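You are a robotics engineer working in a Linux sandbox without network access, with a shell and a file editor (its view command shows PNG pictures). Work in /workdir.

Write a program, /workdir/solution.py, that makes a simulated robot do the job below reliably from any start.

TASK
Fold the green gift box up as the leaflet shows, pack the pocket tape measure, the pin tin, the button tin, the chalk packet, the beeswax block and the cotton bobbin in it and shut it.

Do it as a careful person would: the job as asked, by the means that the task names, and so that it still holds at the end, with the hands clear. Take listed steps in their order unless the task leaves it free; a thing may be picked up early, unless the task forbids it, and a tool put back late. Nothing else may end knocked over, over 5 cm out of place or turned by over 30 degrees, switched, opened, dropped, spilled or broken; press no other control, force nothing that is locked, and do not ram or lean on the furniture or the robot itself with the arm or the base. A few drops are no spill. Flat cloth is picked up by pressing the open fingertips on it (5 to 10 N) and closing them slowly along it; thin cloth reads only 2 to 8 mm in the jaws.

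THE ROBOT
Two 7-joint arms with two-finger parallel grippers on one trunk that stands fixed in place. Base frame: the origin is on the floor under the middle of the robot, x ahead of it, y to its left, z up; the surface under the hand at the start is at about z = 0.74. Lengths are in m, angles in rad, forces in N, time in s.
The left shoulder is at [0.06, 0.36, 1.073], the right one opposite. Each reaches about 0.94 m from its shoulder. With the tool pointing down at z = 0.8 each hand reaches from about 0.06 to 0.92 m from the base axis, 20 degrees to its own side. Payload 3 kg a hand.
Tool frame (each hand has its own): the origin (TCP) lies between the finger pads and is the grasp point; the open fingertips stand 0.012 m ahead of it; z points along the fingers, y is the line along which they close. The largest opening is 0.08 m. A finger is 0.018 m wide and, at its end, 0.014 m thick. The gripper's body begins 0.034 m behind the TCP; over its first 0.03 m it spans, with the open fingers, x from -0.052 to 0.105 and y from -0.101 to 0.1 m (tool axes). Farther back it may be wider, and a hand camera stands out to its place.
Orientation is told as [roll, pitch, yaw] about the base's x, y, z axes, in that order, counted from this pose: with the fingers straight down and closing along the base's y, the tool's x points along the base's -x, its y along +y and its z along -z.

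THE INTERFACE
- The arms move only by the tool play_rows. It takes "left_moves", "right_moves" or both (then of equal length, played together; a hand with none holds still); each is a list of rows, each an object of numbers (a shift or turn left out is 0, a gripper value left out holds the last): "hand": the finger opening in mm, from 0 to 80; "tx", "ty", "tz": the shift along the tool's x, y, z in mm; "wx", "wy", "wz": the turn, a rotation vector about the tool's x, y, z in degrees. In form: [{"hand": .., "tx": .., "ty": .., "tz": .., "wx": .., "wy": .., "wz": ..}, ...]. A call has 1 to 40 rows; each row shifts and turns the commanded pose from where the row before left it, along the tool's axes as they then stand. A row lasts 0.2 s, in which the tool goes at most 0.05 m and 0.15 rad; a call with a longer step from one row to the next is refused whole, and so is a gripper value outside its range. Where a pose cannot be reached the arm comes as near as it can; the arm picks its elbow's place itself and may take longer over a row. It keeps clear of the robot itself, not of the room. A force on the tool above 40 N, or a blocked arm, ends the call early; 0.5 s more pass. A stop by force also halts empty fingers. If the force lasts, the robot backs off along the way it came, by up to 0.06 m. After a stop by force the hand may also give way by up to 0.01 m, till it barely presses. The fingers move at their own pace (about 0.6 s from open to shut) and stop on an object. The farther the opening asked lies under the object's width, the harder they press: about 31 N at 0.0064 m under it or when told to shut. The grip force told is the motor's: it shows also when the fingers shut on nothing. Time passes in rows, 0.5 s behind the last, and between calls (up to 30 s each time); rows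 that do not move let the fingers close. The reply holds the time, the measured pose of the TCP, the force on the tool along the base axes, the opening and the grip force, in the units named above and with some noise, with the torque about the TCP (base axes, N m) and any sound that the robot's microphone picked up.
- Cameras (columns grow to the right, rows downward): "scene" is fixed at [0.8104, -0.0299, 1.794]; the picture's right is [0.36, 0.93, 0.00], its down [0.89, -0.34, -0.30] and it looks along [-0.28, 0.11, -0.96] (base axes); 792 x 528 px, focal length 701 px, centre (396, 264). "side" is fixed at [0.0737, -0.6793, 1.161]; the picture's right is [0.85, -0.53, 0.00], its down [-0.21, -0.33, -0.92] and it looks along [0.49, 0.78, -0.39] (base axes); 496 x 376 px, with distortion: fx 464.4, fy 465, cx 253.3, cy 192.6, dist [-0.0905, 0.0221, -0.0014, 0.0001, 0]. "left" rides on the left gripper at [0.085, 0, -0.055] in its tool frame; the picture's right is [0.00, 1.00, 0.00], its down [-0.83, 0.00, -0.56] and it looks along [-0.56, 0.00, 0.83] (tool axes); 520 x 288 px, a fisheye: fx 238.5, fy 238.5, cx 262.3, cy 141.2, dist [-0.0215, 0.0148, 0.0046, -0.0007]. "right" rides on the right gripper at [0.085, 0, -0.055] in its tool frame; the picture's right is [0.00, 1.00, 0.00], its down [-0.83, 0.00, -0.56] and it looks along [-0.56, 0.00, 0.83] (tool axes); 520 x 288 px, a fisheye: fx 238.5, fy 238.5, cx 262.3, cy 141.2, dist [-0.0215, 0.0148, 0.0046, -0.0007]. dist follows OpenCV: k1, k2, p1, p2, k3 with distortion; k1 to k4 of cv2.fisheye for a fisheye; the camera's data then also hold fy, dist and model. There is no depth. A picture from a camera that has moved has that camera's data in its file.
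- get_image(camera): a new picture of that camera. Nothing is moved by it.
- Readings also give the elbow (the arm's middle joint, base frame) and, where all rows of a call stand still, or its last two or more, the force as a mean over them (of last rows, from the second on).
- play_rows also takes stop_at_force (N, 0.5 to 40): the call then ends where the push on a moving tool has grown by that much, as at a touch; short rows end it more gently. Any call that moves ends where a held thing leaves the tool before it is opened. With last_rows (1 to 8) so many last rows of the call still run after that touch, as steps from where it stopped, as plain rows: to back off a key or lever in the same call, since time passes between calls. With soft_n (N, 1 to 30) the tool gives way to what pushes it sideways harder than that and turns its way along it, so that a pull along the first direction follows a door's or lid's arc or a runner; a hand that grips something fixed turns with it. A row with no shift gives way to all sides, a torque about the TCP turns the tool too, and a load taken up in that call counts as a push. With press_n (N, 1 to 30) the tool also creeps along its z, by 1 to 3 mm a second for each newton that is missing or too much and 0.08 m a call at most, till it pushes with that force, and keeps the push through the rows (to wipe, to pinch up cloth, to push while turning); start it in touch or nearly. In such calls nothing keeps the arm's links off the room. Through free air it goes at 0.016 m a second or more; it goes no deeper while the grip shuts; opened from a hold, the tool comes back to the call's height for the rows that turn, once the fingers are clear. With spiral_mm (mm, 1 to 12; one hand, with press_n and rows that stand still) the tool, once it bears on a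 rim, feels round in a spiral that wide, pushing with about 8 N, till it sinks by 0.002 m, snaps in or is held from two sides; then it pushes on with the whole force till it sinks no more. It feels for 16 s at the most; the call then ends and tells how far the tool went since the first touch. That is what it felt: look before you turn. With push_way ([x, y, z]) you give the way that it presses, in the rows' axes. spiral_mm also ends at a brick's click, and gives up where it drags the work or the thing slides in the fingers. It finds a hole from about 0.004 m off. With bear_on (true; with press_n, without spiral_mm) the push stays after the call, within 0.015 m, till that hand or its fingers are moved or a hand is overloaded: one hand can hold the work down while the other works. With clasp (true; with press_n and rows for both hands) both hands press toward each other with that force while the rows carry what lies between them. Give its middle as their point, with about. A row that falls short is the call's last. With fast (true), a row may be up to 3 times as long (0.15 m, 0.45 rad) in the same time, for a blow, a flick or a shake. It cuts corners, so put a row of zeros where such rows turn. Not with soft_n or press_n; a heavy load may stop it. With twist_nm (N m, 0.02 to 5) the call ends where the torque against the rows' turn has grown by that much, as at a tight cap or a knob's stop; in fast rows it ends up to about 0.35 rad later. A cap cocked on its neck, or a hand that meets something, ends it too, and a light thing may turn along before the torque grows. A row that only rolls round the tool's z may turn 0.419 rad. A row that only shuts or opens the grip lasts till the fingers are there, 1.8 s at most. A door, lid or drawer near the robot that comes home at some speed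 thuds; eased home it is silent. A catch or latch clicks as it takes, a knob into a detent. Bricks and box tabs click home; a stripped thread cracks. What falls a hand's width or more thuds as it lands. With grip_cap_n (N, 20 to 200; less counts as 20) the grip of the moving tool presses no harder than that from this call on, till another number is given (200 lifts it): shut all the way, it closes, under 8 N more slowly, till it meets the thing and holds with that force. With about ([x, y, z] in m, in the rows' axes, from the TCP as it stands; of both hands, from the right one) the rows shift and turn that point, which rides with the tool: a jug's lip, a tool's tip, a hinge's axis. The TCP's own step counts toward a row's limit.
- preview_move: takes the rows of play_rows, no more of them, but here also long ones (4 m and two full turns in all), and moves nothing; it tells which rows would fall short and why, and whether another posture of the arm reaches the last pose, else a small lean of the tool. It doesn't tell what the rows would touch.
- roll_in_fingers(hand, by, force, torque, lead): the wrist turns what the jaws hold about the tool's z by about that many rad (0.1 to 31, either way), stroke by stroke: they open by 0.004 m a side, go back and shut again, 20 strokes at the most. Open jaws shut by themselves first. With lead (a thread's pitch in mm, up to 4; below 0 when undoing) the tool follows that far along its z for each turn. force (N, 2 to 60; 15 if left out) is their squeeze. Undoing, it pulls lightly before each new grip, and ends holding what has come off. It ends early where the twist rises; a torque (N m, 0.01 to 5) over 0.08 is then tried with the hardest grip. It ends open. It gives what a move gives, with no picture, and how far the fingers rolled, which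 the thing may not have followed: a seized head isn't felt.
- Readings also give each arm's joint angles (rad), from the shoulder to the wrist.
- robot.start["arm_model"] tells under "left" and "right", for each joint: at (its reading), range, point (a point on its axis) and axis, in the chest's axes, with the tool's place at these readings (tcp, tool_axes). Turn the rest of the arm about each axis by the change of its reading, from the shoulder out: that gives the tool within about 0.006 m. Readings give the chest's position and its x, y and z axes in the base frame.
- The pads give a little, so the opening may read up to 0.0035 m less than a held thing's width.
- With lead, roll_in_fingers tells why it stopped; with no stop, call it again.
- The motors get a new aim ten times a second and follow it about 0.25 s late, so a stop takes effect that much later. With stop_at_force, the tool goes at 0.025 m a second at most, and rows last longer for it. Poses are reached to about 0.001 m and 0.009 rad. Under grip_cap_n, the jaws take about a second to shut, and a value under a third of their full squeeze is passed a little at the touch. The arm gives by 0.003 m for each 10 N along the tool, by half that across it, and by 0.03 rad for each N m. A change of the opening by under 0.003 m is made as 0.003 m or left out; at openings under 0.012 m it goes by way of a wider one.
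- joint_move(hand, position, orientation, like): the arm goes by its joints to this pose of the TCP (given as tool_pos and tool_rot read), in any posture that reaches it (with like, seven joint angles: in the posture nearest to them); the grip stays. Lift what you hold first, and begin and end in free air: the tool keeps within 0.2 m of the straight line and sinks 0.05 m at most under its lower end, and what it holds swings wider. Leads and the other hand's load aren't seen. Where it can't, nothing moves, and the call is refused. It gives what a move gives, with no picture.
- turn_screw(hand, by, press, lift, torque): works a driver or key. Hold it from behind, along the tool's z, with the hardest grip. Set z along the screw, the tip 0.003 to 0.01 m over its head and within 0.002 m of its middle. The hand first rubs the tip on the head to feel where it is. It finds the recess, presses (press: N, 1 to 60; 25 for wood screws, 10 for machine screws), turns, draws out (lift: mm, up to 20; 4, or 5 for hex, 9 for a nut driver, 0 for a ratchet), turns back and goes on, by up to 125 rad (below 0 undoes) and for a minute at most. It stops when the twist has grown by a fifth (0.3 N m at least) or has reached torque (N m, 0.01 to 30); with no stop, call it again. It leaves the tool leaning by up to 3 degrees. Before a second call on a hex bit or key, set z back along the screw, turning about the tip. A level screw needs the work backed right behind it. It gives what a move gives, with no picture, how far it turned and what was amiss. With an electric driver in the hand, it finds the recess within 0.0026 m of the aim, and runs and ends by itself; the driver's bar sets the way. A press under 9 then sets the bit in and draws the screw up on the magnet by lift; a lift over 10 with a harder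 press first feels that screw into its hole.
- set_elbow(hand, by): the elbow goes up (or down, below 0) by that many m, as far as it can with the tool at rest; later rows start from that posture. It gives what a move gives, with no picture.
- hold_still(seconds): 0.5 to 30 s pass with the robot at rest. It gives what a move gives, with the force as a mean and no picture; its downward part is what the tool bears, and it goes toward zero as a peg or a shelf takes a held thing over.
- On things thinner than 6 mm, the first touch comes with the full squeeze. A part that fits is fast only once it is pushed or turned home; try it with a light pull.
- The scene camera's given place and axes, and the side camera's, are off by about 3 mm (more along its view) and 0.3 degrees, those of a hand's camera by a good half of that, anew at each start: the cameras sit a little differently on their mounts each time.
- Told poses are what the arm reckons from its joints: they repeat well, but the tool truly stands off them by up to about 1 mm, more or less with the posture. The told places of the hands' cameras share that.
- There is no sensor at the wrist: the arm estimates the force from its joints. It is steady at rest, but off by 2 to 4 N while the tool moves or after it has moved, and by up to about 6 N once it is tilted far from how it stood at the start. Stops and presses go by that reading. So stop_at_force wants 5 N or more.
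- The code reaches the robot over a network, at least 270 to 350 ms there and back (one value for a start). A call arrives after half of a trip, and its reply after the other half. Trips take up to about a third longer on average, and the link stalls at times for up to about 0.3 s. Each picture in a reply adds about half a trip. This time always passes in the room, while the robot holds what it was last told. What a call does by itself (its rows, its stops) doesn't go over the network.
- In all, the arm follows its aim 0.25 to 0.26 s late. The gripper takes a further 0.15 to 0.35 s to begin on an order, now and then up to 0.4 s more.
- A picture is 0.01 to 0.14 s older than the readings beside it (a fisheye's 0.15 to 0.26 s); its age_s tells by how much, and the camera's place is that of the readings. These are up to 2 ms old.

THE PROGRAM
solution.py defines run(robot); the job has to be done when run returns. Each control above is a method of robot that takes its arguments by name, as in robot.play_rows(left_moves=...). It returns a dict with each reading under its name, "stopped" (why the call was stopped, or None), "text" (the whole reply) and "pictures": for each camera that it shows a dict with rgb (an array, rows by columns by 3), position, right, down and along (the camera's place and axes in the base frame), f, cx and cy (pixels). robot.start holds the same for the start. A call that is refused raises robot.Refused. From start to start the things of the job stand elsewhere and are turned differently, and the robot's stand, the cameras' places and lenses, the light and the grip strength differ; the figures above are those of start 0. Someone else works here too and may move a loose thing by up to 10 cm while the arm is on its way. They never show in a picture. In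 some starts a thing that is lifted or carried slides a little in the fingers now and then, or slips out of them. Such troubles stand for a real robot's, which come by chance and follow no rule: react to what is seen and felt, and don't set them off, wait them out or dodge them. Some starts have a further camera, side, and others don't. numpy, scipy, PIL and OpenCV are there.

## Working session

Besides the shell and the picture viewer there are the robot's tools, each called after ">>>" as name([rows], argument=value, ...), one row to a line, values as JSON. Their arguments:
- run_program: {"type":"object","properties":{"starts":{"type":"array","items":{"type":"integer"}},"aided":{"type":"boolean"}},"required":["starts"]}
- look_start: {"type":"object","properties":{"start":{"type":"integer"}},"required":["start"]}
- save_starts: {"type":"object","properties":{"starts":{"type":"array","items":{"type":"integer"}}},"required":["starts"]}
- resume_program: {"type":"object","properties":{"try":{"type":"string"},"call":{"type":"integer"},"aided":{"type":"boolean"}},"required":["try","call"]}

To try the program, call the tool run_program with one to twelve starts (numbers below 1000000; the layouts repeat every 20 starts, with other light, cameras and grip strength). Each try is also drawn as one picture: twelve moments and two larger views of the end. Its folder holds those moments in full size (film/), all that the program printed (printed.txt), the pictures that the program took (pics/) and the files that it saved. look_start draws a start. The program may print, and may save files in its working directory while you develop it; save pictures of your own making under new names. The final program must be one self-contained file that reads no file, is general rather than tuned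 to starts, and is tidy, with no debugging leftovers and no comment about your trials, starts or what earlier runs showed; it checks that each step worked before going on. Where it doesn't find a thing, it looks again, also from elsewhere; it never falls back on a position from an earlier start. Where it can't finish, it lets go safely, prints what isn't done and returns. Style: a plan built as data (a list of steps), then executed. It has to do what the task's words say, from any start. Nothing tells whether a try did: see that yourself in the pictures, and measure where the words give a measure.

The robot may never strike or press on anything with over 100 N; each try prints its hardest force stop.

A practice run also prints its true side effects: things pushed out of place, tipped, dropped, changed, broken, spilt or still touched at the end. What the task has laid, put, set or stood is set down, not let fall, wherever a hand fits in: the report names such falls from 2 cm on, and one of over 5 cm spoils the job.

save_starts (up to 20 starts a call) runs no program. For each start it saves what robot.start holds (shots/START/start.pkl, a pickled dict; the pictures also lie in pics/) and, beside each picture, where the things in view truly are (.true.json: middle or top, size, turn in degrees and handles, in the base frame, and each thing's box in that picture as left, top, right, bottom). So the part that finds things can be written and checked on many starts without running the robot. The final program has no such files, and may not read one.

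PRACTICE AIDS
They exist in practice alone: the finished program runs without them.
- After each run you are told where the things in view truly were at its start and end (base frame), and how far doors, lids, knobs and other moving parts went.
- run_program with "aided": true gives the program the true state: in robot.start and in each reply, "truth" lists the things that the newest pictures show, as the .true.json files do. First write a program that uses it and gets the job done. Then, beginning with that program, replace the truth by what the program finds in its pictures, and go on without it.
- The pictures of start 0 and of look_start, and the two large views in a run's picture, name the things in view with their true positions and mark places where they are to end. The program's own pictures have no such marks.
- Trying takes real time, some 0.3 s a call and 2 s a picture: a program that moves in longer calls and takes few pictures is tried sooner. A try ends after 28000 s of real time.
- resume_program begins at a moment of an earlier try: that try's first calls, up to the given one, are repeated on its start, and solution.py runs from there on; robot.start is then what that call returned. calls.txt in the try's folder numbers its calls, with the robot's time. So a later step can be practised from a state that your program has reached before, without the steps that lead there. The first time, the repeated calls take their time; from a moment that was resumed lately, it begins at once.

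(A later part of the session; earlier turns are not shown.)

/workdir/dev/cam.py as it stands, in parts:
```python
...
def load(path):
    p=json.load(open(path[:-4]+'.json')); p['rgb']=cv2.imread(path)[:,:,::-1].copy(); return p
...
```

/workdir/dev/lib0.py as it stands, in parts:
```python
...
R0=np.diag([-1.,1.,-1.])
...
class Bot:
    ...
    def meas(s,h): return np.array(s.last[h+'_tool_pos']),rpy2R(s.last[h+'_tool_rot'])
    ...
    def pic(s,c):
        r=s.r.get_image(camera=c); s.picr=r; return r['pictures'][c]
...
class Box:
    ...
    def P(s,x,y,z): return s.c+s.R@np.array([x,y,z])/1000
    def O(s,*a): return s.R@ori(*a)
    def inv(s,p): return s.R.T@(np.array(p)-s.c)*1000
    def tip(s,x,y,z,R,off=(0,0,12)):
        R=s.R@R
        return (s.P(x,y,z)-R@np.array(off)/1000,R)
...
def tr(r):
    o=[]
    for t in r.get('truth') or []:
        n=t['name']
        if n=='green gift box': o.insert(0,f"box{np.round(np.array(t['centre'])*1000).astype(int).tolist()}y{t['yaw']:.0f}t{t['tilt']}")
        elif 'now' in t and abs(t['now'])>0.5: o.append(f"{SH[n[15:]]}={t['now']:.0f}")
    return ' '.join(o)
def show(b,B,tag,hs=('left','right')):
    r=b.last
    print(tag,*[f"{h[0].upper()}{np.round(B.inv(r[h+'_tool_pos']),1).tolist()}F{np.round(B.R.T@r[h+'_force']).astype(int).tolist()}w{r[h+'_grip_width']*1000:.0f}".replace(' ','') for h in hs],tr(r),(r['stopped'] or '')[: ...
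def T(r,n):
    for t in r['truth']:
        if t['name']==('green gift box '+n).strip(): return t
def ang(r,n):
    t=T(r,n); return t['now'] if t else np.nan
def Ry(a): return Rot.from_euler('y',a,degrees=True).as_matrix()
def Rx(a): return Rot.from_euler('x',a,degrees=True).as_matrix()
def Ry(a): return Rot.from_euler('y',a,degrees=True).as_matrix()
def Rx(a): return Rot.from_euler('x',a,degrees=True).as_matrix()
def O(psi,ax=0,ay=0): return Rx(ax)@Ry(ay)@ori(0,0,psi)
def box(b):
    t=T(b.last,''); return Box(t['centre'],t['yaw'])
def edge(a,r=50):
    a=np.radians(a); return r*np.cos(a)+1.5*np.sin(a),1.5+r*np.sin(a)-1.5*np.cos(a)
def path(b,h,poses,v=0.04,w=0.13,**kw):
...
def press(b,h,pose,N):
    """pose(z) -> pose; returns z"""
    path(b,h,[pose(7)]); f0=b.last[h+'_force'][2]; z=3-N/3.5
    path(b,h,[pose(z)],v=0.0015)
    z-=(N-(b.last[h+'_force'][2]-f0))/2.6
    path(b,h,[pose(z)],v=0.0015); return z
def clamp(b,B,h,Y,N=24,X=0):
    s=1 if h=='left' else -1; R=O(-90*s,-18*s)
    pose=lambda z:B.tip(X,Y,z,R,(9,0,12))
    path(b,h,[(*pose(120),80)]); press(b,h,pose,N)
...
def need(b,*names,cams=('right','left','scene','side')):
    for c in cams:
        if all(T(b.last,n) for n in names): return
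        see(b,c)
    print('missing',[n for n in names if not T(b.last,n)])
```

```bash
cd /workdir; cat > dev/e19.py <<'E'
def side(b,sx,h,top=147,F=7,Y=20,logs=(8,16,25,35,45,65,90,120,135,147)):
    B=box(b); nm='right side' if sx>0 else 'left side'
    sy=1 if h=='left' else -1; R0=O(-90*sy); Y=-sy*Y
    def pose(x,z,ln):
        off=R0.T@np.array([-sx*14,0,0])+[0,0,12]
        return B.tip(sx*(91.5+x),Y,z,Rx(-sy*ln)@R0,off)
    L0,L1=8,24; z0=9*np.sin(np.radians(L0))
    path(b,h,[(*pose(60,90,L0),0),pose(56,z0+5,L0)]); need(b,'',nm,cams=(h,'scene')); f0=B.R.T@b.last[h+'_force']
    path(b,h,[pose(53,z0-0.5,L0)],v=0.0015)
    def st():
        p,R=b.meas(h); off=R0.T@np.array([-sx*14,0,0])+[0,0,12]
        return B.inv(p+R@off/1000),B.R.T@b.last[h+'_force']-f0
    pre=0.
    while pre<12:
        pre+=1.5; path(b,h,[pose(50-pre,z0-0.3,L0)],v=0.001)
        if st()[1][0]*sx>F-1: break
    def log(t=''):
        p,f=st(); c=T(b.last,'')
        return f"[{t} a{ang(b.last,nm):.0f} z{p[2]:.0f} F{sx*f[0]:.0f},{f[2]:.0f} b{c['centre'][2]*1000-741:.0f},{c['yaw']:.0f}]"
    o=[pre,log()]
    def at(a,off=0):
        ex,ez=edge(a); ln=np.interp(a,[1,9],[L0,L1])
        if a<=90: return pose(ex-pre*np.interp(a,[15,50],[1,0])+off,ez+z0-np.interp(a,[45,80],[0,8]),ln)
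        x,z=edge(a,40); return pose(x,z+9*np.sin(np.radians(L1)),ln)
    cur=0
    for t in logs:
        path(b,h,[at(a) for a in np.linspace(cur,t,int((t-cur)/(1 if t<17 else 2.5 if t<46 else 5))+1)[1:]]); cur=t; o.append(log(t))
        if ang(b.last,nm)<t-15 or b.last['stopped']: break
    path(b,h,[at(a) for a in range(cur,85,-10)]+[at(min(cur,80),8)]); o.append(log('back'))
    print(nm,*o)
    path(b,h,[(b.cmd[h][0]+B.R@[0,sy*0.08,0.07],b.cmd[h][1])])
def run(robot):
    b=Bot(robot); B=box(b)
    path(b,'right',[(B.P(-150,-150,200),O(90))])
    clamp(b,B,'left',150); show(b,B,'clamp',['left'])
    side(b,-1,'right')
    side(b,1,'right')
    show(b,B,'end'); b.pic('side')
E
cat dev/lib0.py dev/e19.py > solution.py
```

```text
(no output)
```

>>> run_program(starts=[11], aided=true)

```text
start 11: the program ran to its end; ended at 48 s after 26 calls; force stops 0; side effects: gift box lid is still touched; picture: runs/027_start11/film.png
truly, at the start (base frame, m): green gift box middle [0.501, 0.095, 0.741], turned 2.0 degrees; pocket tape measure middle [0.587, -0.342, 0.749], turned -22.0 degrees; green gift box inside top [0.501, 0.097, 0.743], turned 2.0 degrees; pin tin middle [0.53, -0.19, 0.748], turned 149.0 degrees; button tin middle [0.464, -0.265, 0.749], turned -102.0 degrees; chalk packet middle [0.452, -0.161, 0.748], turned 87.0 degrees; beeswax block middle [0.666, -0.098, 0.749], turned 93.0 degrees; cotton bobbin middle [0.708, -0.276, 0.749], turned 39.0 degrees; green gift box right back ear middle [0.614, 0.205, 0.741], turned to 0.0 degrees (shut 90.0, open 0.0); green gift box right side middle [0.618, 0.099, 0.741], turned to 0.0 degrees (shut 90.0, open 0.0); green gift box back wall middle [0.497, 0.202, 0.741],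 turned to -0.0 degrees (shut 90.0, open 0.0); green gift box right lid wing middle [0.6, 0.31, 0.741], turned to 0.0 degrees (shut 90.0, open 0.0); green gift box right front ear middle [0.621, -0.008, 0.741], turned to -0.0 degrees (shut 90.0, open 0.0); green gift box lid middle [0.494, 0.304, 0.741], turned to 0.0 degrees (shut 90.0, open 0.0); green gift box front wall middle [0.504, -0.011, 0.741], turned to -0.0 degrees (shut 90.0, open 0.0); green gift box wall top middle [0.505, -0.04, 0.741], turned to -0.0 degrees (shut 90.0, open 0.0)
truly, at the end (base frame, m): green gift box middle [0.502, 0.095, 0.742], turned 2.0 degrees; pocket tape measure middle [0.587, -0.342, 0.749], turned -22.0 degrees; green gift box inside top [0.502, 0.097, 0.743], turned 2.0 degrees; pin tin middle [0.53, -0.19, 0.748], turned 149.0 degrees; button tin middle [0.464, -0.265, 0.749], turned -102.0 degrees; chalk packet middle [0.452, -0.161, 0.748], turned 87.0 degrees; beeswax block middle [0.666, -0.098, 0.749], turned 93.0 degrees; cotton bobbin middle [0.708, -0.276, 0.749], turned 39.0 degrees; green gift box back wall middle [0.499, 0.202, 0.742], turned to -0.1 degrees (shut 90.0, open 0.0); green gift box lid middle [0.495, 0.303, 0.741], turned to 0.1 degrees (shut 90.0, open 0.0); green gift box right front ear middle [0.622, -0.009, 0.742], turned to -0.0 degrees (shut 90.0, open 0.0); green gift box right back ear middle [0.615, 0.205, 0.742], turned to 0.9 degrees (shut 90.0, open 0.0); green gift box left back ear middle [0.382, 0.198, 0.742], turned to 1.1 degrees (shut 90.0, open 0.0); green gift box right lid wing middle [0.602, 0.31, 0.742], turned to 0.1 degrees (shut 90.0, open 0.0); green gift box left lid wing middle [0.389, 0.303, 0.742], turned to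 0.1 degrees (shut 90.0, open 0.0); green gift box right side middle [0.618, 0.098, 0.742], turned to 0.7 degrees (shut 90.0, open 0.0)
truly, parts that move: green gift box right back ear turns from 90 (shut) to 0 (open) degrees: 0 at the start, 0 to 0.9 on the way, 0.9 at the end; green gift box right side turns from 90 (shut) to 0 (open) degrees: 0 at the start, 0 to 6.6 on the way, 0.7 at the end; green gift box back wall turns from 90 (shut) to 0 (open) degrees: -0 at the start, -0.6 to 0.3 on the way, -0.1 at the end; green gift box right lid wing turns from 90 (shut) to 0 (open) degrees: 0 at the start, 0 to 0.1 on the way, 0.1 at the end; green gift box right front ear turns from 90 (shut) to 0 (open) degrees: -0 at the start, -0.1 to 0.1 on the way, -0 at the end; green gift box lid turns from 90 (shut) to 0 (open) degrees: 0 at the start, 0 to 5.6 on the way, 0.1 at the end; green gift box front wall turns from 90 (shut) to 0 (open) degrees: -0 at the start, -0 to -0 on the way, -0 at the end; green gift box wall top turns from 90 (shut) to 0 (open) degrees: -0 at the start, -0 to -0 on the way, -0 at the end
clamp L[0.1,145.8,16.8]F[-5,-1,23]w80 box[501, 95, 742]y2t0 
left side 4.5 [ a-0 z2 F7,7 b1,2] [8 a3 z7 F3,-1 b2,2] [16 a4 z14 F6,-0 b8,2] [25 a6 z21 F6,-2 b13,2] [back a0 z22 F-0,-0 b1,2]
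right side 4.5 [ a-0 z2 F7,2 b1,2] [8 a4 z7 F7,0 b2,2] [16 a5 z14 F7,-2 b7,2] [25 a7 z21 F7,-2 b14,2] [back a1 z22 F2,-1 b1,2]
end L[1.4,145.3,16.7]F[-3,-3,23]w80 R[159.5,-65.0,102.8]F[0,-1,-1]w0 box[502, 95, 742]y2t0 RBE=1 LBE=1 RS=1
```

```bash
cd /workdir; sed -i "s/if ang(b.last,nm)<t-15 or b.last\['stopped'\]: break/if (t>40 and ang(b.last,nm)<t-30) or b.last['stopped']: break/; s/logs=(8,16,25,35/logs=(16,25,35/; s/np.interp(a,\[15,50\],\[1,0\])/np.interp(a,[8,16,35,60],[1,1.4,1.2,0])/" dev/e19.py; cat dev/lib0.py dev/e19.py > solution.py
```

```text
(no output)
```

>>> run_program(starts=[11], aided=true)

```text
start 11: the program ran to its end; ended at 63 s after 34 calls; force stops 0; side effects: gift box lid is still touched; picture: runs/028_start11/film.png
truly, at the start (base frame, m): green gift box middle [0.501, 0.095, 0.741], turned 2.0 degrees; pocket tape measure middle [0.587, -0.342, 0.749], turned -22.0 degrees; green gift box inside top [0.501, 0.097, 0.743], turned 2.0 degrees; pin tin middle [0.53, -0.19, 0.748], turned 149.0 degrees; button tin middle [0.464, -0.265, 0.749], turned -102.0 degrees; chalk packet middle [0.452, -0.161, 0.748], turned 87.0 degrees; beeswax block middle [0.666, -0.098, 0.749], turned 93.0 degrees; cotton bobbin middle [0.708, -0.276, 0.749], turned 39.0 degrees; green gift box right back ear middle [0.614, 0.205, 0.741], turned to 0.0 degrees (shut 90.0, open 0.0); green gift box right side middle [0.618, 0.099, 0.741], turned to 0.0 degrees (shut 90.0, open 0.0); green gift box back wall middle [0.497, 0.202, 0.741], turned to -0.0 degrees (shut 90.0, open 0.0); green gift box right lid wing middle [0.6, 0.31, 0.741], turned to 0.0 degrees (shut 90.0, open 0.0); green gift box right front ear middle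 [0.621, -0.008, 0.741], turned to -0.0 degrees (shut 90.0, open 0.0); green gift box lid middle [0.494, 0.304, 0.741], turned to 0.0 degrees (shut 90.0, open 0.0); green gift box front wall middle [0.504, -0.011, 0.741], turned to -0.0 degrees (shut 90.0, open 0.0); green gift box wall top middle [0.505, -0.04, 0.741], turned to -0.0 degrees (shut 90.0, open 0.0)
truly, at the end (base frame, m): green gift box middle [0.499, 0.094, 0.742], turned 1.0 degrees; pocket tape measure middle [0.587, -0.342, 0.749], turned -22.0 degrees; green gift box inside top [0.499, 0.096, 0.743], turned 1.0 degrees; pin tin middle [0.53, -0.19, 0.748], turned 149.0 degrees; button tin middle [0.464, -0.265, 0.749], turned -102.0 degrees; chalk packet middle [0.452, -0.161, 0.748], turned 87.0 degrees; beeswax block middle [0.666, -0.098, 0.749], turned 93.0 degrees; cotton bobbin middle [0.708, -0.276, 0.749], turned 39.0 degrees; green gift box back wall middle [0.497, 0.201, 0.742], turned to -0.1 degrees (shut 90.0, open 0.0); green gift box lid middle [0.496, 0.303, 0.741], turned to 0.1 degrees (shut 90.0, open 0.0); green gift box right back ear middle [0.598, 0.202, 0.765], turned to -0.1 degrees (shut 90.0, open 0.0); green gift box right front ear middle [0.601, -0.012, 0.765], turned to -0.4 degrees (shut 90.0, open 0.0); green gift box right side middle [0.599, 0.096, 0.765], turned to 69.2 degrees (shut 90.0, open 0.0); green gift box left back ear middle [0.381, 0.199, 0.742], turned to 1.3 degrees (shut 90.0, open 0.0); green gift box right lid wing middle [0.602, 0.307, 0.742], turned to 0.1 degrees (shut 90.0, open 0.0); green gift box left lid wing middle [0.389, 0.304, 0.742], turned to 0.1 degrees (shut 90.0, open 0.0)
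truly, parts that move: green gift box right back ear turns from 90 (shut) to 0 (open) degrees: 0 at the start, -0.1 to 1.3 on the way, -0.1 at the end; green gift box right side turns from 90 (shut) to 0 (open) degrees: 0 at the start, 0 to 134.3 on the way, 69.2 at the end; green gift box back wall turns from 90 (shut) to 0 (open) degrees: -0 at the start, -0.5 to 3.8 on the way, -0.1 at the end; green gift box right lid wing turns from 90 (shut) to 0 (open) degrees: 0 at the start, 0 to 0.1 on the way, 0.1 at the end; green gift box right front ear turns from 90 (shut) to 0 (open) degrees: -0 at the start, -0.4 to 0.5 on the way, -0.4 at the end; green gift box lid turns from 90 (shut) to 0 (open) degrees: 0 at the start, 0 to 9 on the way, 0.1 at the end; green gift box front wall turns from 90 (shut) to 0 (open) degrees: -0 at the start, -0 to -0 on the way, -0 at the end; green gift box wall top turns from 90 (shut) to 0 (open) degrees: -0 at the start, -0 to -0 on the way, -0 at the end
clamp L[0.1,145.8,16.8]F[-5,-1,23]w80 box[501, 95, 742]y2t0 
left side 4.5 [ a-0 z2 F7,7 b1,2] [16 a4 z13 F7,-2 b7,3] [25 a7 z20 F10,-2 b12,3] [35 a12 z27 F9,-0 b15,3] [45 a13 z34 F11,-2 b22,3] [back a-0 z36 F1,-0 b1,3]
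right side 6.0 [ a0 z1 F7,2 b1,3] [16 a7 z14 F8,-2 b7,2] [25 a11 z22 F10,-3 b11,2] [35 a14 z29 F10,-1 b17,1] [45 a18 z36 F11,-3 b21,1] [65 a45 z43 F7,0 b6,1] [90 a76 z48 F4,4 b0,1] [120 a105 z43 F4,4 b0,1] [135 a120 z37 F3,5 b0,1] [147 a134 z30 F-0,5 b0,1] [back a69 z43 F-3,-1 b1,1]
end L[0.8,145.0,16.7]F[-4,-2,24]w80 R[132.0,-62.5,124.7]F[0,0,-1]w0 box[499, 94, 742]y1t0 RS=69 LBE=1
```

```bash
cd /workdir; cat tmp/maps.py | head -50; cat dev/cam.py; python - <<'E'
import json,glob,numpy as np
for s in range(20):
    d={}
    for f in glob.glob(f'shots/{s}/pics/*.true.json'):
        t=json.load(open(f))
        for x in (t if isinstance(t,list) else t.get('things',t)): d[x['name']]=x
    b=d['green gift box']; l=d.get('leaflet')
    print(s,b['centre'][:2],b['yaw'],'leaf',l and (l['centre'],l['yaw'],l['size']),'side' if glob.glob(f'shots/{s}/pics/*side.png') else '')
E
```

```text
import sys; sys.path.insert(0,'dev')
from cam import *
out=[]
for s in range(20):
    p=load(f'shots/{s}/pics/000_scene.png')
    im=ortho(p,[0,0],-np.pi/2,(-0.75,0.5),(0.15,1.1),0.0032,0.74).copy()
    f=lambda x,y:(int((0.75-y)/0.0032),int((1.1-x)/0.0032))
    for x in (0.3,0.5,0.7,0.9): cv2.line(im,f(x,0.75),f(x,-0.5),(255,255,0),1)
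    for y in (-0.2,0,0.2,0.4): cv2.line(im,f(0.15,y),f(1.1,y),(255,255,0) if y else (255,0,0),1)
    cv2.putText(im,str(s),(5,25),0,0.8,(255,0,0),2); out.append(im)
cv2.imwrite('tmp/a.jpg',np.vstack([np.hstack(out[i:i+5]) for i in range(0,20,5)])[:,:,::-1])
import cv2,numpy as np,json
def load(path):
    p=json.load(open(path[:-4]+'.json')); p['rgb']=cv2.imread(path)[:,:,::-1].copy(); return p
def project(p,X):
    X=np.asarray(X,float); d=X-np.asarray(p['position'])
    x,y,z=d@np.asarray(p['right']),d@np.asarray(p['down']),d@np.asarray(p['along'])
    fy=p.get('fy',p['f'])
    if p.get('model')=='fisheye':
        r=np.hypot(x,y)+1e-12; t=np.arctan2(r,z); k=p['dist']; t2=t*t
        td=t*(1+t2*(k[0]+t2*(k[1]+t2*(k[2]+t2*k[3]))))
        td=np.where(t>1.5,9,td)
        u,v=x/r*td,y/r*td
    else:
        u,v=x/z,y/z
        if 'dist' in p:
            k1,k2,p1,p2,k3=p['dist']; r2=u*u+v*v; s=1+r2*(k1+r2*(k2+r2*k3))
            u,v=u*s+2*p1*u*v+p2*(r2+2*u*u),v*s+p1*(r2+2*v*v)+2*p2*u*v
    return np.stack([p['f']*u+p['cx'],fy*v+p['cy']],-1)
def ortho(p,c,yaw,xr,yr,res,z):
    # picture's right = +X box, up = +Y box
    xs=np.arange(xr[0],xr[1],res); ys=np.arange(yr[1],yr[0],-res)
    X,Y=np.meshgrid(xs,ys); ca,sa=np.cos(yaw),np.sin(yaw)
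    W=np.stack([c[0]+ca*X-sa*Y,c[1]+sa*X+ca*Y,np.full_like(X,z)],-1)
    uv=project(p,W).astype(np.float32)
    return cv2.remap(p['rgb'],uv[...,0],uv[...,1],cv2.INTER_CUBIC)
0 [0.57, 0.203] -6.0 leaf None side
1 [0.545, 0.175] 32.0 leaf None side
2 [0.576, 0.108] 1.0 leaf ([0.844, 0.187, 0.873], -79.0, [0.42, 0.193, 0.265]) side
3 [0.625, 0.158] 13.0 leaf ([0.911, 0.253, 0.873], -83.0, [0.42, 0.193, 0.265]) side
4 [0.505, 0.113] -20.0 leaf None side
5 [0.588, 0.19] -24.0 leaf None side
6 [0.466, 0.037] 12.0 leaf ([0.759, 0.191, 0.873], -79.0, [0.42, 0.193, 0.265]) side
7 [0.569, 0.038] 1.0 leaf None side
8 [0.39, 0.113] 7.0 leaf None side
9 [0.563, 0.165] 25.0 leaf None side
10 [0.541, 0.23] -50.0 leaf None side
11 [0.501, 0.095] 2.0 leaf None side
12 [0.486, 0.119] 23.0 leaf ([0.898, 0.053, 0.873], -75.0, [0.42, 0.193, 0.265]) side
13 [0.602, 0.271] 30.0 leaf None side
14 [0.477, 0.194] 17.0 leaf None side
15 [0.637, 0.104] 8.0 leaf ([0.905, 0.13, 0.873], -84.0, [0.42, 0.193, 0.265]) side
16 [0.509, 0.208] 19.0 leaf ([0.771, 0.28, 0.873], -83.0, [0.42, 0.193, 0.265]) side
17 [0.465, 0.271] -9.0 leaf None side
18 [0.569, 0.183] 12.0 leaf None side
19 [0.464, 0.167] 8.0 leaf None side
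```

```bash
cd /workdir; python tmp/maps.py
```

```text
(no output)
```

View /workdir/tmp/a.jpg

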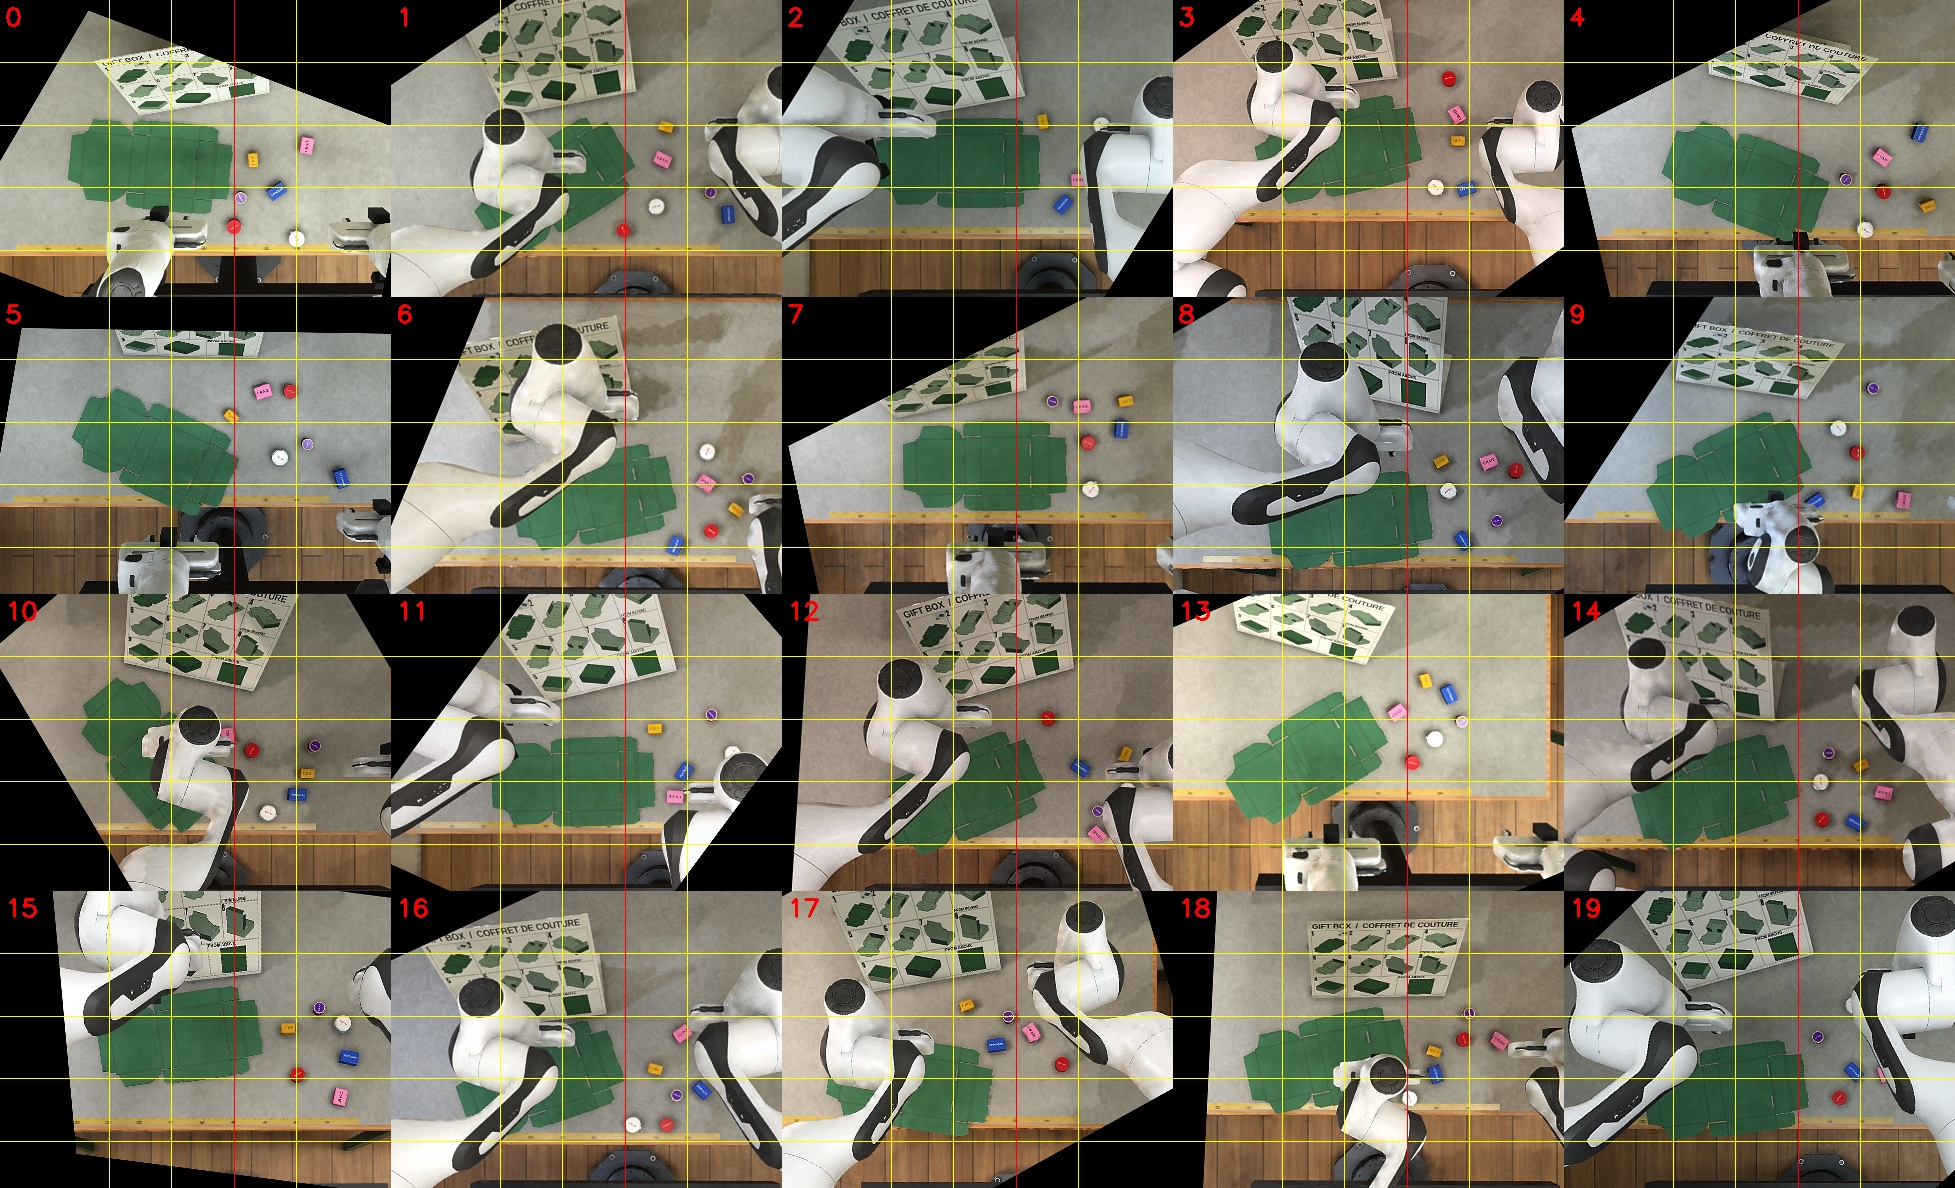

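```bash
cd /workdir; cat >> dev/lib0.py <<'E'
def clampf(b,B,h,X,Y,w=40,N=25,lean=18):
    s=1 if h=='left' else -1; R=O(-90*s,-lean*s)
    pose=lambda z:B.tip(X,Y,z,R,(9,0,12))
    path(b,h,[(*pose(120),w)]); press(b,h,pose,N)
E
cat > dev/e20.py <<'E'
def side(b,sx,h,F=7,Y=30,logs=(9,25,45,65,90,-1,135,-1,160,175,182,-1)):
    B=box(b); nm='right side' if sx>0 else 'left side'
    sy=1 if h=='left' else -1; R0=O(-90*sy); Y=sy*Y; W=80
    off=R0.T@np.array([sx*W/2,0,0])+[0,0,12]
    def pose(x,z,ln,ro=2.4):
        return B.tip(sx*(91.5+x),Y,z,Ry(sx*ro)@Rx(-sy*ln)@R0,off)
    L0,L1=6,24; z0=9*np.sin(np.radians(L0))+0.6
    path(b,h,[(*pose(60,90,L0),W),pose(56,z0+5,L0)]); need(b,'',nm,cams=(h,'scene')); f0=B.R.T@b.last[h+'_force']
    path(b,h,[pose(53,z0-0.5,L0)],v=0.0015)
    def st():
        p,R=b.meas(h)
        return B.inv(p+R@off/1000),B.R.T@b.last[h+'_force']-f0
    pre=0.
    while pre<12:
        pre+=1.5; path(b,h,[pose(50-pre,z0-0.3,L0)],v=0.001)
        if st()[1][0]*sx>F-1: break
    def log(t=''):
        p,f=st(); c=T(b.last,'')
        return f"[{t} a{ang(b.last,nm):.0f} z{p[2]:.0f} F{sx*f[0]:.0f},{f[2]:.0f}]"
    o=[pre,log()]
    def at(a,out=0):
        ex,ez=edge(a); ln=np.interp(a,[1,9],[L0,L1])
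        if a<=90: return pose(ex-pre*np.interp(a,[25,60],[1,0])+out,ez+z0-np.interp(a,[45,80],[0,8]),ln)
        x,z=edge(a,42); return pose(x,z+9*np.sin(np.radians(L1)),ln)
    cur=0
    for t in logs:
        if t<0:
            k=min(cur*0.5-5,70); path(b,h,[at(a) for a in np.arange(cur,k,-10)]+[at(k,8)]); cur=k; o.append(f"REST{ang(b.last,nm):.1f}"); continue
        path(b,h,[at(a) for a in np.linspace(cur,t,int((t-cur)/(1 if t<17 else 2.5 if t<46 else 6))+2)[1:]]); cur=t; o.append(log(t))
        if (t>20 and ang(b.last,nm)<t*0.3) or b.last['stopped']: break
    print(*o,tr(b.last)[:26])
def run(robot):
    b=Bot(robot); B=box(b)
    path(b,'right',[(B.P(-100,-150,200),O(90))])
    clampf(b,B,'left',50,72,w=50)
    side(b,-1,'right')
E
cat dev/lib0.py dev/e20.py > solution.py
```

```text
(no output)
```

>>> run_program(starts=[11,0,19], aided=true)

```text
start 11: the program ran to its end; ended at 25 s after 12 calls; force stops 0; side effects: gift box is still touched; picture: runs/029_start11/film.png
truly, at the start (base frame, m): green gift box middle [0.501, 0.095, 0.741], turned 2.0 degrees; pocket tape measure middle [0.587, -0.342, 0.749], turned -22.0 degrees; green gift box inside top [0.501, 0.097, 0.743], turned 2.0 degrees; pin tin middle [0.53, -0.19, 0.748], turned 149.0 degrees; button tin middle [0.464, -0.265, 0.749], turned -102.0 degrees; chalk packet middle [0.452, -0.161, 0.748], turned 87.0 degrees; beeswax block middle [0.666, -0.098, 0.749], turned 93.0 degrees; cotton bobbin middle [0.708, -0.276, 0.749], turned 39.0 degrees; green gift box right back ear middle [0.614, 0.205, 0.741], turned to 0.0 degrees (shut 90.0, open 0.0); green gift box right side middle [0.618, 0.099, 0.741], turned to 0.0 degrees (shut 90.0, open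 0.0); green gift box back wall middle [0.497, 0.202, 0.741], turned to -0.0 degrees (shut 90.0, open 0.0); green gift box right lid wing middle [0.6, 0.31, 0.741], turned to 0.0 degrees (shut 90.0, open 0.0); green gift box right front ear middle [0.621, -0.008, 0.741], turned to -0.0 degrees (shut 90.0, open 0.0); green gift box lid middle [0.494, 0.304, 0.741], turned to 0.0 degrees (shut 90.0, open 0.0); green gift box front wall middle [0.504, -0.011, 0.741], turned to -0.0 degrees (shut 90.0, open 0.0); green gift box wall top middle [0.505, -0.04, 0.741], turned to -0.0 degrees (shut 90.0, open 0.0)
truly, at the end (base frame, m): green gift box middle [0.504, 0.095, 0.741], turned 2.0 degrees; pocket tape measure middle [0.587, -0.342, 0.749], turned -22.0 degrees; green gift box inside top [0.504, 0.097, 0.743], turned 2.0 degrees; pin tin middle [0.53, -0.19, 0.748], turned 149.0 degrees; button tin middle [0.464, -0.265, 0.749], turned -102.0 degrees; chalk packet middle [0.452, -0.161, 0.748], turned 87.0 degrees; beeswax block middle [0.666, -0.098, 0.749], turned 93.0 degrees; cotton bobbin middle [0.708, -0.276, 0.749], turned 39.0 degrees; green gift box left side middle [0.387, 0.09, 0.742], turned to 0.7 degrees (shut 90.0, open 0.0); green gift box back wall middle [0.499, 0.202, 0.741], turned to 0.0 degrees (shut 90.0, open 0.0); green gift box right back ear middle [0.616, 0.206, 0.742], turned to 0.0 degrees (shut 90.0, open 0.0); green gift box left front ear middle [0.392, -0.017, 0.742], turned to -0.0 degrees (shut 90.0, open 0.0); green gift box right side middle [0.62, 0.1, 0.742], turned to 0.0 degrees (shut 90.0, open 0.0); green gift box front wall middle [0.508, -0.011, 0.742], turned to 0.0 degrees (shut 90.0, open 0.0); green gift box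 wall top middle [0.509, -0.04, 0.742], turned to -0.0 degrees (shut 90.0, open 0.0); green gift box left back ear middle [0.383, 0.197, 0.742], turned to 0.0 degrees (shut 90.0, open 0.0)
truly, parts that move: green gift box right back ear turns from 90 (shut) to 0 (open) degrees: 0 at the start, 0 to 0 on the way, 0 at the end; green gift box right side turns from 90 (shut) to 0 (open) degrees: 0 at the start, 0 to 0 on the way, 0 at the end; green gift box back wall turns from 90 (shut) to 0 (open) degrees: -0 at the start, -0 to -0 on the way, 0 at the end; green gift box right lid wing turns from 90 (shut) to 0 (open) degrees: 0 at the start, 0 to 0 on the way, 0 at the end; green gift box right front ear turns from 90 (shut) to 0 (open) degrees: -0 at the start, -0 to -0 on the way, -0 at the end; green gift box lid turns from 90 (shut) to 0 (open) degrees: 0 at the start, 0 to 0 on the way, -0 at the end; green gift box front wall turns from 90 (shut) to 0 (open) degrees: -0 at the start, -0 to -0 on the way, 0 at the end; green gift box wall top turns from 90 (shut) to 0 (open) degrees: -0 at the start, -0 to -0 on the way, -0 at the end
4.5 [ a-0 z2 F7,6] [9 a4 z8 F3,1] [25 a1 z23 F1,0] box[504, 95, 741]y2t0 LS=1

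start 0: the program ran to its end; ended at 27 s after 13 calls; force stops 0; side effects: gift box is still touched; picture: runs/029_start0/film.png
truly, at the start (base frame, m): green gift box middle [0.57, 0.203, 0.741], turned -6.0 degrees; pocket tape measure middle [0.345, -0.193, 0.749], turned 38.0 degrees; green gift box inside top [0.57, 0.205, 0.743], turned -6.0 degrees; pin tin middle [0.495, -0.131, 0.748], turned -56.0 degrees; button tin middle [0.384, 0.005, 0.749], turned 121.0 degrees; chalk packet middle [0.639, -0.226, 0.748], turned -10.0 degrees; beeswax block middle [0.595, -0.056, 0.749], turned 3.0 degrees; cotton bobbin middle [0.477, -0.017, 0.749], turned 29.0 degrees; green gift box front wall middle [0.56, 0.097, 0.741], turned to -0.0 degrees (shut 90.0, open 0.0); green gift box left front ear middle [0.444, 0.108, 0.741], turned to -0.0 degrees (shut 90.0, open 0.0); green gift box left side middle [0.454, 0.215, 0.741], turned to 0.0 degrees (shut 90.0, open 0.0); green gift box wall top middle [0.557, 0.069, 0.741], turned to -0.0 degrees (shut 90.0, open 0.0); green gift box inner wall middle [0.554, 0.041, 0.741], turned to -0.0 degrees (shut 90.0, open 0.0); green gift box back wall middle [0.58, 0.31, 0.741], turned to -0.0 degrees (shut 90.0, open 0.0); green gift box left back ear middle [0.464, 0.32, 0.741], turned to 0.0 degrees (shut 90.0, open 0.0); green gift box right front ear middle [0.676, 0.085, 0.741], turned to -0.0 degrees (shut 90.0, open 0.0)
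truly, at the end (base frame, m): green gift box middle [0.574, 0.203, 0.741], turned -5.0 degrees; pocket tape measure middle [0.345, -0.193, 0.749], turned 38.0 degrees; green gift box inside top [0.574, 0.205, 0.743], turned -5.0 degrees; pin tin middle [0.495, -0.131, 0.748], turned -56.0 degrees; button tin middle [0.384, 0.005, 0.749], turned 121.0 degrees; chalk packet middle [0.639, -0.226, 0.748], turned -10.0 degrees; beeswax block middle [0.595, -0.056, 0.749], turned 3.0 degrees; cotton bobbin middle [0.477, -0.017, 0.749], turned 29.0 degrees; green gift box left side middle [0.458, 0.213, 0.742], turned to 0.4 degrees (shut 90.0, open 0.0); green gift box back wall middle [0.583, 0.31, 0.741], turned to 0.0 degrees (shut 90.0, open 0.0); green gift box right back ear middle [0.699, 0.299, 0.742], turned to 0.0 degrees (shut 90.0, open 0.0); green gift box left front ear middle [0.449, 0.106, 0.742], turned to -0.0 degrees (shut 90.0, open 0.0); green gift box right side middle [0.69, 0.193, 0.742], turned to 0.0 degrees (shut 90.0, open 0.0); green gift box front wall middle [0.565, 0.097, 0.742], turned to -0.0 degrees (shut 90.0, open 0.0); green gift box wall top middle [0.562, 0.069, 0.742], turned to -0.0 degrees (shut 90.0, open 0.0); green gift box left back ear middle [0.467, 0.319, 0.742], turned to 0.0 degrees (shut 90.0, open 0.0)
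truly, parts that move: green gift box front wall turns from 90 (shut) to 0 (open) degrees: -0 at the start, -0 to -0 on the way, -0 at the end; green gift box left front ear turns from 90 (shut) to 0 (open) degrees: -0 at the start, -0 to -0 on the way, -0 at the end; green gift box left side turns from 90 (shut) to 0 (open) degrees: 0 at the start, 0 to 4 on the way, 0.4 at the end; green gift box wall top turns from 90 (shut) to 0 (open) degrees: -0 at the start, -0 to -0 on the way, -0 at the end; green gift box inner wall turns from 90 (shut) to 0 (open) degrees: -0 at the start, -0 to -0 on the way, -0 at the end; green gift box back wall turns from 90 (shut) to 0 (open) degrees: -0 at the start, -0 to -0 on the way, 0 at the end; green gift box left back ear turns from 90 (shut) to 0 (open) degrees: 0 at the start, 0 to 0 on the way, 0 at the end; green gift box right front ear turns from 90 (shut) to 0 (open) degrees: -0 at the start, -0 to -0 on the way, -0 at the end
!! ['right hand out of reach, approached as far as the arm can: row 12 (row 12: the arm would meet the other arm; short by 0.015 m and 0.052 rad)']
6.0 [ a0 z2 F8,3] [9 a4 z8 F5,0] [25 a0 z23 F-1,0] box[574, 203, 741]y-5t0

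start 19: the program ran to its end; ended at 26 s after 12 calls; force stops 0; side effects: gift box is still touched; picture: runs/029_start19/film.png
truly, at the start (base frame, m): green gift box middle [0.464, 0.167, 0.741], turned 8.0 degrees; pocket tape measure middle [0.726, -0.172, 0.749], turned 46.0 degrees; green gift box inside top [0.463, 0.169, 0.743], turned 8.0 degrees; pin tin middle [0.515, -0.174, 0.748], turned 45.0 degrees; button tin middle [0.433, -0.128, 0.749], turned -39.0 degrees; chalk packet middle [0.51, -0.272, 0.748], turned 18.0 degrees; beeswax block middle [0.638, -0.265, 0.749], turned 69.0 degrees; cotton bobbin middle [0.624, -0.06, 0.749], turned 124.0 degrees; green gift box right side middle [0.579, 0.183, 0.741], turned to 0.0 degrees (shut 90.0, open 0.0); green gift box right back ear middle [0.564, 0.288, 0.741], turned to 0.0 degrees (shut 90.0, open 0.0); green gift box right front ear middle [0.594, 0.076, 0.741], turned to -0.0 degrees (shut 90.0, open 0.0); green gift box back wall middle [0.449, 0.273, 0.741], turned to -0.0 degrees (shut 90.0, open 0.0); green gift box front wall middle [0.478, 0.061, 0.741], turned to -0.0 degrees (shut 90.0, open 0.0); green gift box wall top middle [0.482, 0.033, 0.741], turned to -0.0 degrees (shut 90.0, open 0.0); green gift box inner wall middle [0.486, 0.006, 0.741], turned to -0.0 degrees (shut 90.0, open 0.0); green gift box left side middle [0.348, 0.151, 0.741], turned to -0.0 degrees (shut 90.0, open 0.0)
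truly, at the end (base frame, m): green gift box middle [0.467, 0.167, 0.741], turned 8.0 degrees; pocket tape measure middle [0.726, -0.172, 0.749], turned 46.0 degrees; green gift box inside top [0.467, 0.169, 0.743], turned 8.0 degrees; pin tin middle [0.515, -0.174, 0.748], turned 45.0 degrees; button tin middle [0.433, -0.128, 0.749], turned -39.0 degrees; chalk packet middle [0.51, -0.272, 0.748], turned 18.0 degrees; beeswax block middle [0.638, -0.265, 0.749], turned 69.0 degrees; cotton bobbin middle [0.624, -0.06, 0.749], turned 124.0 degrees; green gift box left side middle [0.351, 0.15, 0.742], turned to 0.4 degrees (shut 90.0, open 0.0); green gift box back wall middle [0.451, 0.273, 0.741], turned to 0.0 degrees (shut 90.0, open 0.0); green gift box right back ear middle [0.567, 0.289, 0.742], turned to 0.0 degrees (shut 90.0, open 0.0); green gift box left front ear middle [0.367, 0.044, 0.742], turned to -0.0 degrees (shut 90.0, open 0.0); green gift box right side middle [0.582, 0.184, 0.742], turned to 0.0 degrees (shut 90.0, open 0.0); green gift box front wall middle [0.482, 0.061, 0.742], turned to 0.0 degrees (shut 90.0, open 0.0); green gift box wall top middle [0.487, 0.033, 0.742], turned to -0.0 degrees (shut 90.0, open 0.0); green gift box left back ear middle [0.336, 0.255, 0.742], turned to 0.0 degrees (shut 90.0, open 0.0)
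truly, parts that move: green gift box right side turns from 90 (shut) to 0 (open) degrees: 0 at the start, 0 to 0 on the way, 0 at the end; green gift box right back ear turns from 90 (shut) to 0 (open) degrees: 0 at the start, 0 to 0 on the way, 0 at the end; green gift box right front ear turns from 90 (shut) to 0 (open) degrees: -0 at the start, -0 to -0 on the way, -0 at the end; green gift box back wall turns from 90 (shut) to 0 (open) degrees: -0 at the start, -0 to -0 on the way, 0 at the end; green gift box front wall turns from 90 (shut) to 0 (open) degrees: -0 at the start, -0 to -0 on the way, 0 at the end; green gift box wall top turns from 90 (shut) to 0 (open) degrees: -0 at the start, -0 to -0 on the way, -0 at the end; green gift box inner wall turns from 90 (shut) to 0 (open) degrees: -0 at the start, -0 to -0 on the way, -0 at the end; green gift box left side turns from 90 (shut) to 0 (open) degrees: -0 at the start, -0 to 4.6 on the way, 0.4 at the end
4.5 [ a-0 z2 F7,2] [9 a5 z9 F5,-2] [25 a0 z24 F1,-3] box[467, 167, 741]y8t0
```

```bash
cd /workdir; python - <<'E'
s=open('dev/e20.py').read()
s=s.replace("W=80","W=0").replace("np.array([sx*W/2,0,0])","np.array([-sx*14,0,0])").replace("ro=2.4","ro=0").replace("+0.6\n","\n").replace("clampf(b,B,'left',50,72,w=50)","clampf(b,B,'left',55,72,w=40)").replace("Y=30,","Y=45,")
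open('dev/e20.py','w').write(s)
E
cat dev/lib0.py dev/e20.py > solution.py
```

```text
(no output)
```

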